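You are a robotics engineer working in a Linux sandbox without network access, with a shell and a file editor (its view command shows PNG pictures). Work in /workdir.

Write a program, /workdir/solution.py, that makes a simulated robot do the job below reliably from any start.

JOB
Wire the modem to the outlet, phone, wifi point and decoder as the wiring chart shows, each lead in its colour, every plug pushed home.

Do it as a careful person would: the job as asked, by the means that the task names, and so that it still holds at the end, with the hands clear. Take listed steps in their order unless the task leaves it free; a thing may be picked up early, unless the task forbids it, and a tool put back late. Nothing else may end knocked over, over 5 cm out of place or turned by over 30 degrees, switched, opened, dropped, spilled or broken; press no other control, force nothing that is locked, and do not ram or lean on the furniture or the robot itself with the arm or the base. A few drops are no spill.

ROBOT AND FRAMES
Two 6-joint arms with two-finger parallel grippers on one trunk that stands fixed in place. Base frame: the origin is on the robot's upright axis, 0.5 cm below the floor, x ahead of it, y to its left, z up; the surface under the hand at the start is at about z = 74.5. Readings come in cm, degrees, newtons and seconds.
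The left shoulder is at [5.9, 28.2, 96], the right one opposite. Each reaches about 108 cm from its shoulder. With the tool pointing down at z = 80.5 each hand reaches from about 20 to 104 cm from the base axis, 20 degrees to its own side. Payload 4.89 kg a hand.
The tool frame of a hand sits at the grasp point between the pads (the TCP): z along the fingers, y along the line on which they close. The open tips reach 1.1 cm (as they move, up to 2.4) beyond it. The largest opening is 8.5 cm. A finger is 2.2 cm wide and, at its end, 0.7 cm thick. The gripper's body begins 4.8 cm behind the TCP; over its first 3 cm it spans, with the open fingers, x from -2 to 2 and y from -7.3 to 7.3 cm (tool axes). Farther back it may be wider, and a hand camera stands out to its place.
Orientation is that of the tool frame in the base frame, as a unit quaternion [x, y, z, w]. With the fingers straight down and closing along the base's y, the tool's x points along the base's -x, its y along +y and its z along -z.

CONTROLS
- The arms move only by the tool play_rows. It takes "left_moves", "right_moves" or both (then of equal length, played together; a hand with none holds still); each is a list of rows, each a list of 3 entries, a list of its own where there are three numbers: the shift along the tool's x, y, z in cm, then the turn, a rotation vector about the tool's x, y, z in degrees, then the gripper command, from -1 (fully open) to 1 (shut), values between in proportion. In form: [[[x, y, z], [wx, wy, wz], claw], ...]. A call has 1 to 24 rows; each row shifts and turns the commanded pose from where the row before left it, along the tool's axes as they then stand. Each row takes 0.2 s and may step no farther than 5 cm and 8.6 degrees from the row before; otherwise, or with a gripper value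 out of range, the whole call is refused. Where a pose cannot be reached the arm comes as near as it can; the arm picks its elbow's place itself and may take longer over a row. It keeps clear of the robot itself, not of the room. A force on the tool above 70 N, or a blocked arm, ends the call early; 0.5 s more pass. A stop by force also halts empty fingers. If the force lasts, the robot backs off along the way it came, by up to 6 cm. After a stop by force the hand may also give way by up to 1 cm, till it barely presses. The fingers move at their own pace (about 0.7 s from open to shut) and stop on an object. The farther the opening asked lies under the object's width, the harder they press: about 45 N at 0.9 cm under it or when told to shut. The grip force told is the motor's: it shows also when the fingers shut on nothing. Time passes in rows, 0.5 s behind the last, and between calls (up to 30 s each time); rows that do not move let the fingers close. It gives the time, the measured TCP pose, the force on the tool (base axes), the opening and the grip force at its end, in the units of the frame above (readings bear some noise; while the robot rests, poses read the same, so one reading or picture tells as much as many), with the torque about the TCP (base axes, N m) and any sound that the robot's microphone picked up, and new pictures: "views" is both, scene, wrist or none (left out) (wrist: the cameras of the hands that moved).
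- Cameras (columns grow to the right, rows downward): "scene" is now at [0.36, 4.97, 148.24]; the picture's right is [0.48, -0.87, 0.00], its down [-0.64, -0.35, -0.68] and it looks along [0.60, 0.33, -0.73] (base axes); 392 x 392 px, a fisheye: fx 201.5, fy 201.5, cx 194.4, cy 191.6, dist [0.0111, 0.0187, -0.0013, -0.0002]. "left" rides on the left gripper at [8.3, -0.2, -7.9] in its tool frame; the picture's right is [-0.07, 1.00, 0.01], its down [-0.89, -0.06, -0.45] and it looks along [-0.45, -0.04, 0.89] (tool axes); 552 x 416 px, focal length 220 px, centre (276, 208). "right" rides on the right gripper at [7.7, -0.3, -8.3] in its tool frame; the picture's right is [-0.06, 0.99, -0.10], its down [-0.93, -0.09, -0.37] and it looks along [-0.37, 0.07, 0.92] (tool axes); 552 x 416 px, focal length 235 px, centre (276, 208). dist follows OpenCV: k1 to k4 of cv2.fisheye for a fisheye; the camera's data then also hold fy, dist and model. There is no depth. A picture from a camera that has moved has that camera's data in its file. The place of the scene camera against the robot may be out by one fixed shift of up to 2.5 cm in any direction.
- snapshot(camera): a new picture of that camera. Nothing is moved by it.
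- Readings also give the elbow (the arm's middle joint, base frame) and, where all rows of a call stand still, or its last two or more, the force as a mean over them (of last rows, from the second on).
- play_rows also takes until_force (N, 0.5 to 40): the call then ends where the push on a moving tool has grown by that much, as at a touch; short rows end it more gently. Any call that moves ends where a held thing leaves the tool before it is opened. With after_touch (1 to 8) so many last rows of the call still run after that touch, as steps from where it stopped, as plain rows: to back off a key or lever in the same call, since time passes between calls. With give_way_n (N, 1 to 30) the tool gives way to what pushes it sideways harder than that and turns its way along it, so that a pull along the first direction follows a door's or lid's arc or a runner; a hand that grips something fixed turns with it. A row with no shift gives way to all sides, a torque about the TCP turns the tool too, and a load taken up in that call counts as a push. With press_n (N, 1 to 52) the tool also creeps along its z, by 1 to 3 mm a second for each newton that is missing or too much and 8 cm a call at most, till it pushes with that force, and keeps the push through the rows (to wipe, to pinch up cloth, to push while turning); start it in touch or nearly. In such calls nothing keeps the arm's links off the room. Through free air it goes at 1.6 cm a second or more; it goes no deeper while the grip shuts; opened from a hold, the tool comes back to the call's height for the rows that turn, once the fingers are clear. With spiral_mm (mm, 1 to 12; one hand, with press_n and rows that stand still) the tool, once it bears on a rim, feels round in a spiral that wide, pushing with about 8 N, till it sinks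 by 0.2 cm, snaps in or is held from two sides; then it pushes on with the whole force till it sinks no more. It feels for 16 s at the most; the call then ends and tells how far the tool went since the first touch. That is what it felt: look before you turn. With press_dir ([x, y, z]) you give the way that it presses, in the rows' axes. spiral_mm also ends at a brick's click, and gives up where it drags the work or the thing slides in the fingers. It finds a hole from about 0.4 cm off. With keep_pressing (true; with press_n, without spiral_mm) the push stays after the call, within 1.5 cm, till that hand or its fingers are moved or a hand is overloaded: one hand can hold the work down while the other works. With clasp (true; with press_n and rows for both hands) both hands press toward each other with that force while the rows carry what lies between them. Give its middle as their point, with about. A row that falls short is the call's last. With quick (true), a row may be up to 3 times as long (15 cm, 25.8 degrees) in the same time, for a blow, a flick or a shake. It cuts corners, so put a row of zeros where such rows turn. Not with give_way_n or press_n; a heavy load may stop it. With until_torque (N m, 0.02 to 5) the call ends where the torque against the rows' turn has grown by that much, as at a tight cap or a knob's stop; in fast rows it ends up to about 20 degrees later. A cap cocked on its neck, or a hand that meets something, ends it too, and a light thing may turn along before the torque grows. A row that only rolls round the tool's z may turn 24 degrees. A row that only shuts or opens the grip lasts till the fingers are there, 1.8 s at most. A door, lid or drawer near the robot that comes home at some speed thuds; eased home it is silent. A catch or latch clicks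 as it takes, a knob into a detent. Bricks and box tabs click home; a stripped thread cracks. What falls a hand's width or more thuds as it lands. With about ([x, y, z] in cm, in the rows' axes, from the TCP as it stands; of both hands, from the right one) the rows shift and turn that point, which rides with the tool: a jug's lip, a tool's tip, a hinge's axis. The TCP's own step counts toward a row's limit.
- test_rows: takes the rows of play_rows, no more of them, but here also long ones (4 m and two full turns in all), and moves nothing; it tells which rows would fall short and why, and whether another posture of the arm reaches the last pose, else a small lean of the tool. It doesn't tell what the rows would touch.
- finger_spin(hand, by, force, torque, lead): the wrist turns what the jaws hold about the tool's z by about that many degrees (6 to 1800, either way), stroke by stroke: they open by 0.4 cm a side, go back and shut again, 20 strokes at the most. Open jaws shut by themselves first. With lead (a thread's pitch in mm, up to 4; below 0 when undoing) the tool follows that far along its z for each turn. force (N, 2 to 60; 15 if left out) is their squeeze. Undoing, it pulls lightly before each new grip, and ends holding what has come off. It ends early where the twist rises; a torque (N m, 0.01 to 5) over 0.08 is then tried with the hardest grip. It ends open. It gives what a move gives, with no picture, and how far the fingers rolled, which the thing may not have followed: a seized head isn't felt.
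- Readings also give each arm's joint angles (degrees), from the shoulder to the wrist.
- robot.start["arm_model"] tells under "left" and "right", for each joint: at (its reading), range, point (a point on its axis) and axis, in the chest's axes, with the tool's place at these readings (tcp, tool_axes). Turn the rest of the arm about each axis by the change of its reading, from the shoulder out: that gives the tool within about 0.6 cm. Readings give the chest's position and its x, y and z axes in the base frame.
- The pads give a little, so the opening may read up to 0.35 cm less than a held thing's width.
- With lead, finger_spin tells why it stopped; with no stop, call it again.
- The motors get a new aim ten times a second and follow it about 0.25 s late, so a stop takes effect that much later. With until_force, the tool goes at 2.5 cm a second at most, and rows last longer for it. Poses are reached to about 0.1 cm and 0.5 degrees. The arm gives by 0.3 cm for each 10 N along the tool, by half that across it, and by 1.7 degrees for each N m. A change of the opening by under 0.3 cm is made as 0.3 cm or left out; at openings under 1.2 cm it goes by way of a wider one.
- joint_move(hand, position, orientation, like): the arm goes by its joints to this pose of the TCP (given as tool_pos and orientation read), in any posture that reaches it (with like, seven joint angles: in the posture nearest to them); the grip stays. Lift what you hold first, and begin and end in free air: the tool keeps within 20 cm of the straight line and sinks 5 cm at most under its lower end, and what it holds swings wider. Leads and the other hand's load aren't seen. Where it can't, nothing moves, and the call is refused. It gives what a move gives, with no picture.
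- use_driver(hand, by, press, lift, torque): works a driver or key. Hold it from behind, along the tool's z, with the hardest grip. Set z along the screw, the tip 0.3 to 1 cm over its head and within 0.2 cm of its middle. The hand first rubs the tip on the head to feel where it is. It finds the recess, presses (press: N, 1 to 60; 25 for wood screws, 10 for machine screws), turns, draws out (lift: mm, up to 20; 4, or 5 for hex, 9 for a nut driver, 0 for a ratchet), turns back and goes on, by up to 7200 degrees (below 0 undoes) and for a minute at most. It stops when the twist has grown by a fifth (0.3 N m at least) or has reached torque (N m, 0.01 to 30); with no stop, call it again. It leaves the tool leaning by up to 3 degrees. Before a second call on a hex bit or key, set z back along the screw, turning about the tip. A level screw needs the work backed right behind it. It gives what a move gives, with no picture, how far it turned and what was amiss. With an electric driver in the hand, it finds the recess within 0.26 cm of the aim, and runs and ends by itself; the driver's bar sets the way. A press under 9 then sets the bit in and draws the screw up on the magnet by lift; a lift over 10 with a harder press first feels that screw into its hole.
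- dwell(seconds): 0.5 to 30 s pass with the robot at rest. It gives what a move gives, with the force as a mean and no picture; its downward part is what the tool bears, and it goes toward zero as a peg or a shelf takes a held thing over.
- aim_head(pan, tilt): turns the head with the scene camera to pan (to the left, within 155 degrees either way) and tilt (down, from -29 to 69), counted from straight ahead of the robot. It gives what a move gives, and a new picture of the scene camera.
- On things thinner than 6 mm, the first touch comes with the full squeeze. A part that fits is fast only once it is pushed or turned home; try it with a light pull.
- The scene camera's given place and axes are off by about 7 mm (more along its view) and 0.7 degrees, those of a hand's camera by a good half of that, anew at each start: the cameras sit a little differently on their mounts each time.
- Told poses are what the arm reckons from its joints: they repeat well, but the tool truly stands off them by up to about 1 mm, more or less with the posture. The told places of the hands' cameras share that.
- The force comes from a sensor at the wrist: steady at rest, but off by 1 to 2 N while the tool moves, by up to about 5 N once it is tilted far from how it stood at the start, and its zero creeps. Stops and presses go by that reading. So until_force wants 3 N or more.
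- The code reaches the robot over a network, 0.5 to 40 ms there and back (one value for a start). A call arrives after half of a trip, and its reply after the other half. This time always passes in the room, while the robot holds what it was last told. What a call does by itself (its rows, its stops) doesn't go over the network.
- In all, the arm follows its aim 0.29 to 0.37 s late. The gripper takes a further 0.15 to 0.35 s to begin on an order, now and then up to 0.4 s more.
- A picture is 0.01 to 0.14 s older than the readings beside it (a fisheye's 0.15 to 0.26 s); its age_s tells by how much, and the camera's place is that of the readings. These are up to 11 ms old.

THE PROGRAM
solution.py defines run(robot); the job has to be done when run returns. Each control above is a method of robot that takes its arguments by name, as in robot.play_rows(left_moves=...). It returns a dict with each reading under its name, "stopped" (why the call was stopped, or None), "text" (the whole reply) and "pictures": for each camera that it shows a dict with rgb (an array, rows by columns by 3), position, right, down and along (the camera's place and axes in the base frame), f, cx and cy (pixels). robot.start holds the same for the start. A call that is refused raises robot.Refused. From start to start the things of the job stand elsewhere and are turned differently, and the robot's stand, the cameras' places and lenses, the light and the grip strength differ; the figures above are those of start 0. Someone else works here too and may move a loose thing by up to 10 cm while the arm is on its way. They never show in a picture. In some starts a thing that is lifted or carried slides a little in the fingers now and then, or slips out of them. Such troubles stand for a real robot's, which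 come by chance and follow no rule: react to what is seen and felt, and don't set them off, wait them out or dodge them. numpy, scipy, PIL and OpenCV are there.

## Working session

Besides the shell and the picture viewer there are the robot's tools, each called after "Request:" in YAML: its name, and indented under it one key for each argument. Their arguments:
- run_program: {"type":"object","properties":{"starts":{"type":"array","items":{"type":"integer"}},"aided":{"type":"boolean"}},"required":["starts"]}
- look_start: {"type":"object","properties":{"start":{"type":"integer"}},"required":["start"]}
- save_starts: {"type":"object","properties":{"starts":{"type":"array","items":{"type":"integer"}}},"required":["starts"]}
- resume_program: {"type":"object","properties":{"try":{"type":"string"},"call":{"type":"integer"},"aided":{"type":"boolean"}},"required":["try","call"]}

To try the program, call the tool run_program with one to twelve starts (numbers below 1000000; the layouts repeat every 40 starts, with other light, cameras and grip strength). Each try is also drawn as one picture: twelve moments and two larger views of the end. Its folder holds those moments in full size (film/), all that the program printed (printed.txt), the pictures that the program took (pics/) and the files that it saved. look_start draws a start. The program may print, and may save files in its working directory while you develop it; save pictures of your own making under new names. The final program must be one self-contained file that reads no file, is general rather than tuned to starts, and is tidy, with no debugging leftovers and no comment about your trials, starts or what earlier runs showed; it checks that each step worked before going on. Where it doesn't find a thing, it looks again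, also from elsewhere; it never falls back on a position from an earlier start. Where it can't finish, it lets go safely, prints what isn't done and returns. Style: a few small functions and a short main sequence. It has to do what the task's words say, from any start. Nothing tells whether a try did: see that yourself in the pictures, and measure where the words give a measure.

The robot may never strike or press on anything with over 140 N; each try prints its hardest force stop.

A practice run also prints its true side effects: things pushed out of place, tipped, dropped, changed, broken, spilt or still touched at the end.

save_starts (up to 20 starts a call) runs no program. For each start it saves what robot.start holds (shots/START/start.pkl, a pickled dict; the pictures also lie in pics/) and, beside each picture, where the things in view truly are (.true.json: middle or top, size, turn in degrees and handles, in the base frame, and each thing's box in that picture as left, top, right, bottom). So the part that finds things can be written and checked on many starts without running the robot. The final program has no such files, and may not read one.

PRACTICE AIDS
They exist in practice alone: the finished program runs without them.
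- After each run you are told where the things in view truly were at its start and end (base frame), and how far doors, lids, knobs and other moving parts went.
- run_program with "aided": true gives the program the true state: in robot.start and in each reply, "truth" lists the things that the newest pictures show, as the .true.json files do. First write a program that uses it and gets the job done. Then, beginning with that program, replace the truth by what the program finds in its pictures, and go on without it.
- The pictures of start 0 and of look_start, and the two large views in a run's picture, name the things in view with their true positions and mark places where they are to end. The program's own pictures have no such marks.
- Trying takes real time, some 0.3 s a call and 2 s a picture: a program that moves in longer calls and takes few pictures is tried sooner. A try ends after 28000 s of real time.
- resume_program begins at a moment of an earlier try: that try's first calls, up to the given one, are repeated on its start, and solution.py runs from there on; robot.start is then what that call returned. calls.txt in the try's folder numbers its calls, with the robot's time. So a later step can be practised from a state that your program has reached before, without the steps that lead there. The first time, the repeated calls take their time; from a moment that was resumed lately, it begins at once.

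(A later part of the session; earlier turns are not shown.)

View /workdir/v/a.png

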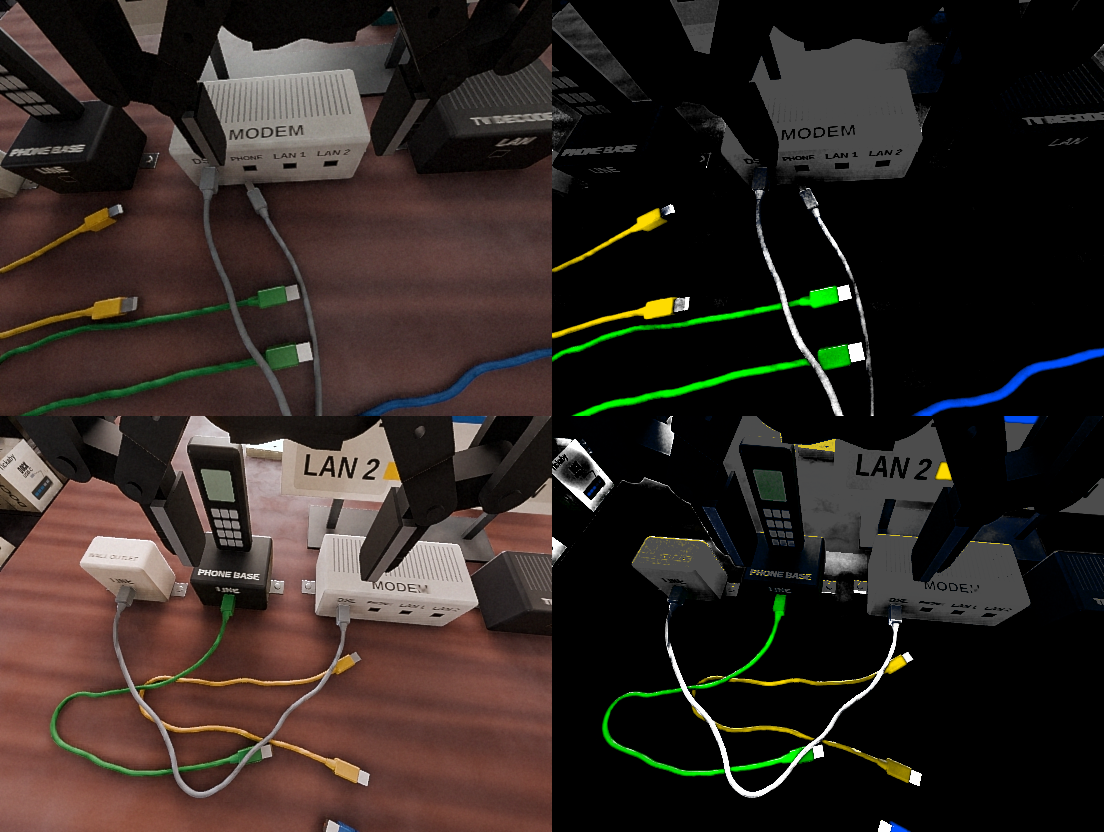

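```bash
cd /workdir && ls dev runs | head -80 && wc -l dev/*.py && cat dev/a_core.py
```

```text
dev:
C0.pkl
E6.pkl
E6b.pkl
F6.pkl
a_core.py
b_see.py
base.py
build.sh
c_act.py
calib.py
cam.py
data.py
mont.py
off.py
p1.py
rec.py
t1.py
t10.py
t11.py
t12.py
t13.py
t14.py
t2.py
t3.py
t4.py
t5.py
t6.py
t7.py
t8.py
t9.py
z_dev.py
z_exp.py

runs:
003_start0
004_start0
005_start0
005_start1
005_start10
005_start11
005_start2
005_start3
005_start4
005_start5
005_start6
005_start7
005_start8
005_start9
006_start10
006_start12
006_start14
006_start21
006_start23
006_start27
006_start3
006_start4
006_start5
006_start6
006_start8
006_start9
007_start1
007_start2
007_start26
007_start7
008_start1
008_start26
009_start1
010_start1
010_start2
010_start26
010_start7
  309 dev/a_core.py
  159 dev/b_see.py
   53 dev/base.py
  334 dev/c_act.py
   68 dev/calib.py
   28 dev/cam.py
    9 dev/data.py
   14 dev/mont.py
   30 dev/off.py
  107 dev/p1.py
   20 dev/rec.py
   11 dev/t1.py
   16 dev/t10.py
   23 dev/t11.py
   23 dev/t12.py
   17 dev/t13.py
   24 dev/t14.py
    6 dev/t2.py
   24 dev/t3.py
   31 dev/t4.py
   10 dev/t5.py
   11 dev/t6.py
   12 dev/t7.py
   16 dev/t8.py
   17 dev/t9.py
   46 dev/z_dev.py
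   31 dev/z_exp.py
 1449 total
"""Wires the modem to the outlet, phone, wifi point and decoder.

Lengths are in cm, angles in degrees. Once the modem is found, all work is done in the bench
frame: its origin is on the table under the modem's ports, x points into the sockets, z up.
"""
import itertools
from typing import NamedTuple

import cv2
import numpy as np
from scipy.optimize import least_squares
from scipy.spatial.transform import Rotation

X, Y, Z = np.eye(3)

# The kit at scale 1. The scale of this kit is measured from the spacing of the modem's ports.
PORTS = {"DSL": 6.0, "PHONE": 2.0, "LAN 1": -2.0, "LAN 2": -6.0}
SOCKET_SIZE = (1.3, 0.95)
SOCKET_HEIGHT = 3.44

REACH = 88.0
WIDE = 8.5


def unit(vector):
    return vector / np.linalg.norm(vector, axis=-1, keepdims=True)


def heading(yaw):
    return np.stack([np.cos(np.radians(yaw)), np.sin(np.radians(yaw)), np.zeros_like(yaw)], -1)


def bearing(vector):
    return np.degrees(np.arctan2(vector[1], vector[0]))


def wrap(angle, around=0.0):
    return (angle - around + 180) % 360 - 180 + around


def span(reach, step):
    """Evenly spaced values from -reach to reach."""
    count = round(reach / step)
    return np.arange(-count, count + 1) * float(step)


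def corners(xs, ys, zs):
    return np.array(list(itertools.product(xs, ys, zs)), float)


def turn(angles):
    """The rotation for (yaw, roll, pitch); pitch lifts the x axis."""
    return Rotation.from_euler("ZXY", np.multiply(angles, [1, 1, -1]), degrees=True).as_matrix()


def angles_of(axes):
    return Rotation.from_matrix(axes).as_euler("ZXY", degrees=True) * [1, 1, -1]


class Pose(NamedTuple):
    """A place and its axes. A hand's x points away from its camera and its z up the fingers."""
    at: np.ndarray
    axes: np.ndarray

    def place(self, points):
        return self.at + np.asarray(points) @ self.axes.T

    def then(self, other):
        return Pose(self.place(other.at), self.axes @ other.axes)

    def inverse(self):
        return Pose(-self.at @ self.axes, self.axes.T)

    def shifted(self, shift):
        return Pose(self.at + shift, self.axes)


def pose(at, yaw=0.0, roll=0.0, pitch=0.0):
    return Pose(np.array(at, float), turn([yaw, roll, pitch]))


def told_camera(picture):
    return Pose(picture["position"], np.column_stack([picture[k] for k in ("right", "down", "along")]))


class View:
    """A hand camera's picture and the pose that it was taken from."""

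    def __init__(self, picture, frame, mount_error):
        self.picture, self.rgb = picture, picture["rgb"]
        self.camera = frame.then(told_camera(picture)).then(mount_error)

    def pixels(self, points):
        local = (points - self.camera.at) @ self.camera.axes
        middle = np.array([self.picture["cx"], self.picture["cy"]]) - 0.5
        return middle + self.picture["f"] * local[..., :2] / np.maximum(local[..., 2:], 0.1)

    def sample(self, image, grid):
        return cv2.remap(image, self.pixels(grid).astype(np.float32), None, cv2.INTER_LINEAR)

    def fill(self, image, points, value):
        """Paints the outline of the solid that these points span."""
        cv2.fillConvexPoly(image, cv2.convexHull(self.pixels(points).round().astype(np.int32)), value)


TOOL_AXES = np.diag([-1.0, 1.0, -1.0])


class Arm:
    """One arm with its gripper and camera. frame takes its readings to the working frame."""

    def __init__(self, robot, name, side):
        self.robot, self.name, self.side = robot, name, side
        self.frame = self.mount_error = pose([0, 0, 0])
        self.claw = -1.0
        self.read(robot.start)
        self.camera = self.hand.inverse().then(self.look().camera)

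    def read(self, reply):
        self.reply = reply
        self.opening = reply[f"{self.name}_opening"]
        return not reply["stopped"]

    @property
    def hand(self):
        axes = Rotation.from_quat(self.reply[f"{self.name}_orientation"]).as_matrix() @ TOOL_AXES
        return self.frame.then(Pose(np.array(self.reply[f"{self.name}_tool_pos"]), axes))

    @property
    def force(self):
        return self.frame.axes @ self.reply[f"{self.name}_wrist_force"]

    def look(self):
        return View(self.robot.snapshot(camera=self.name)["pictures"][self.name], self.frame, self.mount_error)

    def stretch(self, hand):
        """Distance and direction in which the arm has to stretch for this pose."""
        column = self.robot.start["arm_model"][self.name]["point"][0]
        out = hand.place([0, 0, 24]) - self.frame.place(np.add(column, self.robot.start["chest position"]))
        return np.linalg.norm(out), bearing(out) + self.side * np.degrees(13.3 / np.linalg.norm(out[:2]))

    def angles(self, hand):
        """Yaw, roll and pitch, with the yaw counted the way that the wrist can turn."""
        yaw, roll, pitch = angles_of(hand.axes)
        return np.array([wrap(yaw, self.stretch(hand)[1]), roll, pitch])

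    def reaches(self, hand, spare=0.0):
        distance, direction = self.stretch(hand)
        return distance < REACH - spare and abs(self.angles(hand)[0] - direction) < 165

    def play(self, rows, **options):
        return self.read(self.robot.play_rows(**{f"{self.name}_moves": rows}, **options))

    def rest(self, rows=1, **options):
        return self.play([[[0, 0, 0], [0, 0, 0], self.claw]] * rows, **options)

    def open(self, width):
        """Sets the opening that the fingers take with the next move."""
        self.claw = 1 - 2 * width / WIDE

    def grip(self, width):
        self.open(width)
        self.rest()

    def push(self, force, rows=3, **options):
        """Presses toward the sockets. True if a snap was heard."""
        self.rest(rows, press_n=force, press_dir=(TOOL_AXES @ self.hand.axes[0]).tolist(), **options)
        return "snap" in str(self.reply.get("heard"))

    def rows_to(self, goal, step):
        start = self.hand
        first, last = self.angles(start), self.angles(goal)
        count = int(np.ceil(max(np.linalg.norm(goal.at - start.at) / step, abs(last - first).sum() / 8, 1)))
        shares = np.cumsum([0] + [1] * count + [0.5, 0.15] * (count > 1))
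        path = [pose(start.at + share * (goal.at - start.at), *(first + share * (last - first)))
                for share in shares / shares[-1]]
        steps = [a.inverse().then(b) for a, b in itertools.pairwise(path)]
        return [[(TOOL_AXES @ s.at).tolist(),
                 (TOOL_AXES @ Rotation.from_matrix(s.axes).as_rotvec(degrees=True)).tolist(), self.claw]
                for s in steps]

    def go(self, goal, step=4.5, **options):
        """Moves straight to the pose. False if something stopped the hand on the way."""
        rows = self.rows_to(goal, step)
        return all(self.play(rows[i:i + 24], **options) for i in range(0, len(rows), 24))

    def aimed(self, eye, target, spin=0.0):
        """The hand's pose that puts its camera at eye, looking at target."""
        along = unit(np.subtract(target, eye))
        right = unit(np.cross(Z, along))
        camera = Pose(np.array(eye, float), np.column_stack([right, np.cross(along, right), along]) @ turn([spin, 0, 0]))
        return camera.then(self.camera.inverse())

    def look_from(self, hand):
        self.open(WIDE)
        self.go(hand)
        return self.look()

    def park(self):
        goal = self.frame.then(pose([38, 40 * self.side, 108]))
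        if np.linalg.norm(goal.at - self.hand.at) > 3:
            self.open(WIDE)
            self.go(goal)


def pattern(cell, half_width, half_height, boxes):
    """A template made of boxes, each given as (y, z, width, height, brightness)."""
    y, z = np.meshgrid(span(half_width, cell), span(half_height, cell))
    image = sum(value * np.clip((width / 2 - abs(y - at_y)) / cell + 0.5, 0, 1)
                * np.clip((height / 2 - abs(z - at_z)) / cell + 0.5, 0, 1)
                for at_y, at_z, width, height, value in boxes)
    return cell, cv2.GaussianBlur(image.astype(np.float32), None, max(0.07 / cell, 0.7))


MODEM_FACE = pattern(0.2, 7.6, 2.0, [box for y in PORTS.values()
                                     for box in ((y, 0, *SOCKET_SIZE, -1), (y, 1.5, 2.7, 0.8, -0.3))])
WHITE_FACE = pattern(0.1, 2.2, 2.2, [(0, 0, *SOCKET_SIZE, -1), (0, 1.6, 2.7, 0.8, -0.3)])
BLACK_FACE = pattern(0.1, 2.2, 2.2, [(0, 0, *SOCKET_SIZE, -0.6), (0, 0, 1.5, 1.15, 0.4), (0, 1.6, 2.7, 0.8, 1)])
WHITE_SOCKET = pattern(0.03, 1.3, 1.0, [(0, 0, *SOCKET_SIZE, -1)])
BLACK_SOCKET = pattern(0.03, 1.2, 0.9, [(0, 0, 1.22, 0.87, -1), (0, 0, 1.45, 1.1, 1)])


def sweep(views, sought, centre, reach, yaws=(0.0,), slack=0):
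    """Score, place and yaw of the upright face near centre on which the views best show a pattern."""
    cell, template = sought
    greys = [cv2.cvtColor(view.rgb, cv2.COLOR_RGB2GRAY).astype(np.float32) for view in views]
    rows, columns = np.array(template.shape) // 2
    y, z = np.meshgrid(span(reach[1] + columns * cell, cell), span(reach[2] + rows * cell, cell))
    best = (-1.0, centre, 0.0)
    for yaw, depth in itertools.product(yaws, span(reach[0], cell * (2 + slack))):
        grid = centre + depth * heading(yaw) + y[..., None] * heading(yaw + 90) + z[..., None] * Z
        scores = [cv2.matchTemplate(view.sample(grey, grid), template, cv2.TM_CCOEFF_NORMED)
                  for view, grey in zip(views, greys)]
        score = np.mean([0.2 * s + 0.8 * cv2.dilate(s, np.ones((2 * slack + 1,) * 2)) for s in scores], 0)
        row, column = np.unravel_index(score.argmax(), score.shape)
        if score[row, column] > best[0]:
            best = (score[row, column], grid[row + rows, column + columns], yaw)
    return best


def find_modem(arms):
    """A first guess at the bench frame, in the base frame, from a picture of each hand."""
    for back, height in ((45, 102), (50, 96), (40, 108)):
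        views = [arm.look_from(arm.aimed([back, 18 * arm.side, height], [85, 8 * arm.side, 88])) for arm in arms]
        score, centre, yaw = sweep(views, MODEM_FACE, np.array([85, 0, 78]), (22, 42, 1.8), span(28, 4), slack=2)
        log("modem", score, centre, yaw)
        if score > 0.55:
            return pose(centre - SOCKET_HEIGHT * Z, yaw)
    raise GiveUp("the modem was not found")


def port_sightings(view):
    """(y of the port, its pixel) for each port of the modem, if the view shows its whole face."""
    whole, centre, yaw = sweep([view], MODEM_FACE, SOCKET_HEIGHT * Z, (2, 2, 1.6), span(6, 3))
    found = [(y, *sweep([view], WHITE_SOCKET, centre + y * heading(yaw + 90), (0, 0.7, 0.6), [yaw])[:2])
             for y in PORTS.values()]
    return [(y, view.pixels(at)) for y, score, at in found if whole > 0.65 and score > 0.85]


def calibrate(arm, views):
    """Fits the bench frame and the camera's mount error to the ports as seen. Gives the kit's scale."""
    sightings = [(view.picture, y, pixel) for view in views for y, pixel in port_sightings(view)]

    def unpack(x):
        return pose(x[:3], x[3]).then(arm.frame), pose(x[4:7], *x[7:10]), 1 + x[10] / 10

    def misfit(x):
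        frame, mount_error, scale = unpack(x)
        return np.concatenate([View(picture, frame, mount_error).pixels(scale * (y * Y + SOCKET_HEIGHT * Z)) - pixel
                               for picture, y, pixel in sightings] + [0.3 * x[4:], 0.01 * x[:4]])

    fit = least_squares(misfit, least_squares(misfit, np.zeros(11), loss="soft_l1").x, loss="cauchy", f_scale=0.7)
    log("calibrate", arm.name, len(sightings), np.median(abs(fit.fun)), abs(fit.fun).max(), fit.x)
    if len(sightings) < 18 or np.percentile(abs(fit.fun), 90) > 0.7 or abs(fit.x[4:]).max() > 2:
        return None
    arm.frame, arm.mount_error, scale = unpack(fit.x)
    return scale


class GiveUp(Exception):
    """The job cannot go on."""


DEVICES = {"outlet": (WHITE_FACE, WHITE_SOCKET, 36), "phone": (BLACK_FACE, BLACK_SOCKET, 21),
           "decoder": (BLACK_FACE, BLACK_SOCKET, -21), "wifi point": (WHITE_FACE, WHITE_SOCKET, -36)}
STATIONS = [((-34, 12, 20), 6, 0), ((-19, -10, 12), 0, 0), ((-16, 2, 22), 0, 0), ((-23, 2, 14), 0, 45),
            ((-23, 4, 14), 0, -45), ((-19, 14, 11), 4, 0), ((-19, 12, 11), 19, 0), ((-19, 26, 10), 28, 0), ((-19, 38, 10), 30, 0)]


def survey_side(arm):
    """Calibrates the arm's camera and finds the sockets of the modem and of the devices on its side."""
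    for shift in ([0, 0, 0], [-2, 2, 3], [1, -2, 5]):
        views = [arm.look_from(arm.aimed(np.add(eye, shift) * [1, arm.side, 1], [0, y * arm.side, 6], spin))
                 for eye, y, spin in STATIONS]
        scale = calibrate(arm, views)
        if scale is None:
            continue
        views = [View(view.picture, arm.frame, arm.mount_error) for view in views[-3:]]
        sockets = {name: scale * (y * Y + SOCKET_HEIGHT * Z) for name, y in PORTS.items()}
        for name, (face, socket, y) in DEVICES.items():
            if y * arm.side > 0:
                score, at, _ = sweep(views, face, y * Y + SOCKET_HEIGHT * Z, (3, 6, 0.8))
                fine, at, _ = sweep(views, socket, at, (0.4, 0.3, 0.3))
                log(name, score, fine, at, scale * SOCKET_HEIGHT)
                if min(score, fine) > 0.5:
                    sockets[name] = at
        if len(sockets) == len(PORTS) + 2:
            return scale, sockets
    raise GiveUp(f"the sockets on the {arm.name} were not found")
```

```bash
cd /workdir && cat dev/b_see.py
```

```text
LEAD_COLOURS = {"grey": (128, 120, 112), "green": (42, 122, 52), "blue": (24, 76, 128), "yellow": (200, 150, 38)}
GREY, YELLOW = 0, 3
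OPPONENTS = np.array([[0.707, -0.707, 0], [0.408, 0.408, -0.816], [0.2, 0.2, 0.2]], np.float32)
HOUSINGS = {"modem": (11.5, 9.0, 6.3), "outlet": (4.5, 3.8, 7.6), "phone": (10.0, 4.8, 6.3),
            "decoder": (10.0, 5.6, 6.3), "wifi point": (6.5, 3.8, 11.3)}
NOSE, FRONT, REAR, HALF_WIDTH, HALF_HEIGHT = 2.33, 1.05, -1.35, 0.72, 0.67
random = np.random.default_rng(0)


class Bench:
    """The scale of the kit, its sockets, and the devices as boxes from one corner to the other."""

    def __init__(self, scale, sockets):
        self.scale, self.sockets, boxes = scale, sockets, []
        for name, (depth, half, height) in HOUSINGS.items():
            parts = [[(0, -half, 0), (depth, half, height)], [(depth / 2 - 1.3, -half - 2.3, 0), (depth / 2 + 1.3, half + 2.3, 0.3)]]
            if name == "phone":
                parts.append([(4.5, -2.4, height), (depth, 2.4, 19.5)])
            boxes += [sockets.get(name, Z) * [1, 1, 0] + scale * np.array(part) for part in parts]
        self.boxes = np.array(boxes + [[(12, -30, 0), (30, 30, 60)]])
        self.home, self.last_seen = set(), []

    def clears(self, points, margin=0.25):
        points = np.reshape(points, (-1, 1, 3))
        return not ((points > self.boxes[:, 0] - margin) & (points < self.boxes[:, 1] + margin)).all(-1).any()


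def colour_shares(rgb, table):
    """For each pixel, how far (0 to 1) it departs from the table's colour toward each lead's."""
    light = (table.mean(-1)[..., None, None] / 60 + 0.01) ** 0.7
    expected = (light * np.float32([*LEAD_COLOURS.values(), (0, 0, 0)]) - table[..., None, :]) @ OPPONENTS.T
    change = (rgb - table) @ OPPONENTS.T
    length = np.linalg.norm(expected, axis=-1) + 1e-3
    along = np.einsum("...ck,...k->...c", expected, change) / length
    likeness = np.exp(12 * (along / (np.linalg.norm(change, axis=-1, keepdims=True) + 1e-3) - 0.5))
    shares = np.clip(1.6 * along / (length + 8) - 0.25, 0, 1) * likeness / (likeness.sum(-1, keepdims=True) + 1)
    bleached = shares[..., GREY] * np.clip((rgb[..., 0] - np.float32(230)) / 15, 0, 1)
    shares[..., GREY] -= 0.5 * bleached
    shares[..., YELLOW] += 0.7 * bleached
    return shares[..., :-1]


class Sight:
    """A view with its pixels told apart by the leads' colours."""

    def __init__(self, view, bench):
        self.view, self.scale = view, bench.scale
        devices = np.zeros(view.rgb.shape[:2], np.uint8)
        for box in bench.boxes:
            view.fill(devices, corners(*box.T), 1)
        hidden = (devices > 0) | (view.rgb.max(-1) < 35)
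        table = np.where(hidden[..., None], np.median(view.rgb[~hidden], 0).astype(np.uint8), view.rgb)
        table = cv2.medianBlur(table, int(1500 / view.camera.at[2]) | 1).astype(np.float32)
        self.shares = np.ascontiguousarray(colour_shares(view.rgb, table))
        self.shares[devices > 0, GREY] *= 0.3
        tones = cv2.GaussianBlur(view.rgb @ OPPONENTS.T * np.float32([1, 1, 1.5]), None, 0.7)
        self.layers = [np.dstack([tones, share]) for share in np.moveaxis(self.shares, -1, 0)]


class Edge(NamedTuple):
    """A piece of a plug's outline. It runs along the plug's axis (x) and out from it (in half widths of its part)."""
    part: int
    x: tuple
    out: tuple
    weight: float
    facing: int = 0
    nearer: tuple = (0, 0)  # how much nearer than the axis it lies when seen from behind and from ahead


BODY, METAL, ROUND = range(3)
OUTLINE = Edge(*map(np.array, zip(
    Edge(METAL, (NOSE, NOSE), (0.1, 0.7), 0.3, 1, (0.3, -0.3)),
    Edge(METAL, (FRONT + 0.35, NOSE - 0.2), (1, 1), 0.6),
    Edge(BODY, (FRONT, FRONT), (0.1, 0.8), 0.5, 1, (0.62, 0.4)),
    Edge(BODY, (0, FRONT - 0.25), (1, 1), 0.7),
    Edge(BODY, (REAR + 0.25, -0.3), (1, 1), 0.7),
    Edge(BODY, (REAR, REAR), (0.68, 0.88), 0.3, -1, (-0.62, 0.62)),
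    Edge(ROUND, (REAR - 0.3, REAR - 1.3), (0.45, 0.29), 0.7),
    Edge(ROUND, (REAR - 1.5, REAR - 2.3), (0.27, 0.27), 0.3))))
SECTIONS = np.transpose([(0.62, 0.55, 0.11), (0.57, 0.4, 0), (0, 0, 1)])
CORE = corners((-1.0, -0.15, 0.7), (-0.45, 0, 0.45), [0])


def plug_scores(sight, colour, poses, slack):
    """How well the sight shows a plug at each of the poses (x, y, z, yaw, roll, pitch); about 1 for a plain one."""
    along, across, up = turn(poses[:, 3:]).transpose(2, 0, 1)
    eye = sight.view.camera.at - poses[:, :3]
    aside = unit(np.cross(eye, along))
    seen_axes = sight.scale * np.stack([along, aside, np.cross(along, aside)], 1)

    def sample(points):
        return sight.view.sample(sight.layers[colour], poses[:, None, :3] + points @ seen_axes)

    turned = abs(np.stack([np.sum(aside * across, 1), np.sum(aside * up, 1)], 1))
    halves = (turned @ SECTIONS[:2] + SECTIONS[2])[:, OUTLINE.part]
    nearer = OUTLINE.nearer.T[(np.sum(eye * along, 1) > 0).astype(int)]
    margin = slack + 0.006 * np.linalg.norm(eye[0])
    merit = 0
    for side in (-1, 1):
        inside, outside = (
            sample(np.stack(np.broadcast_arrays(
                np.linspace(*OUTLINE.x.T, 4) + step * OUTLINE.facing,
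                side * (np.linspace(*OUTLINE.out.T, 4) * halves[:, None] + step * (OUTLINE.facing == 0)),
                nearer[:, None]), -1).reshape(len(poses), -1, 3)).reshape(len(poses), 4, -1, 4).mean(1)
            for step in (-margin, margin))
        contrast = np.linalg.norm((inside - outside)[..., :3], axis=-1)
        merit += contrast / (contrast + 25) + (OUTLINE.part != METAL) * (0.7 * inside[..., 3] - 0.5 * outside[..., 3])
    return np.average(merit / 2, 1, OUTLINE.weight) * np.sqrt(0.05 + sample(CORE)[..., 3].mean(1))


def fit_plug(sights, colour, guess, spread):
    """The score and pose of the plug that the sights best show within about spread of the guess."""
    best = np.array([[*guess.at, *angles_of(guess.axes)]])
    for shrink in np.geomspace(1, 0.02, 12):
        count = int(150 + 900 * shrink)
        trials = best[random.integers(len(best), size=count)] + shrink * random.normal(size=(count, 6)) * spread
        trials = np.vstack([best, trials])
        scores = np.mean([plug_scores(sight, colour, trials, 0.15 * shrink) for sight in sights], 0)
        best = trials[np.argsort(-scores)[:count // 20]]
    return scores.max(), pose(best[0, :3], *best[0, 3:])


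def plan_view(centre, reach, cell, height):
    """A level grid of points around centre."""
    x, y = np.meshgrid(centre[0] + span(reach, cell), centre[1] + span(reach, cell), indexing="ij")
    return np.dstack([x, y, np.full_like(x, height)])


class Plug(NamedTuple):
    score: float
    pose: Pose
    colour: int


def loose_plugs(sight):
    """What looks like a plug lying on the table, the likeliest first."""
    grid = plan_view(sight.view.camera.at, 0.8 * sight.view.camera.at[2], 0.2, HALF_HEIGHT * sight.scale)
    shares = cv2.GaussianBlur(sight.view.sample(sight.shares, grid), None, 1.0)
    thick = cv2.erode(shares.sum(-1), cv2.getStructuringElement(cv2.MORPH_ELLIPSE, (5, 5)))
    found = []
    for colour in range(len(LEAD_COLOURS)):
        blobs = cv2.GaussianBlur(thick * shares[..., colour], None, 2.0) * (grid[..., 0] < 9)
        peaks = (blobs == cv2.dilate(blobs, np.ones((7, 7)))) & (blobs > 0.08)
        for seed in grid[peaks][np.argsort(-blobs[peaks])[:8]]:
            _, rough = fit_plug([sight], colour, pose(seed), [0.7, 0.7, 0, 150, 0, 0])
            found += [Plug(*fit_plug([sight], colour, guess, [0.7, 0.7, 0, 10, 0, 0]), colour)
                      for guess in (rough, rough.then(pose([-0.3, 0, 0], 180)))]
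    return distinct(found)


def distinct(plugs):
    """The plugs, the likeliest first, without those that lie on a likelier one."""
    kept = []
    for plug in sorted(plugs, key=lambda plug: -plug.score):
        if all((abs(other.pose.inverse().place(plug.pose.at))[:2] > [3, 1.1]).any() for other in kept):
            kept.append(plug)
    return kept
```

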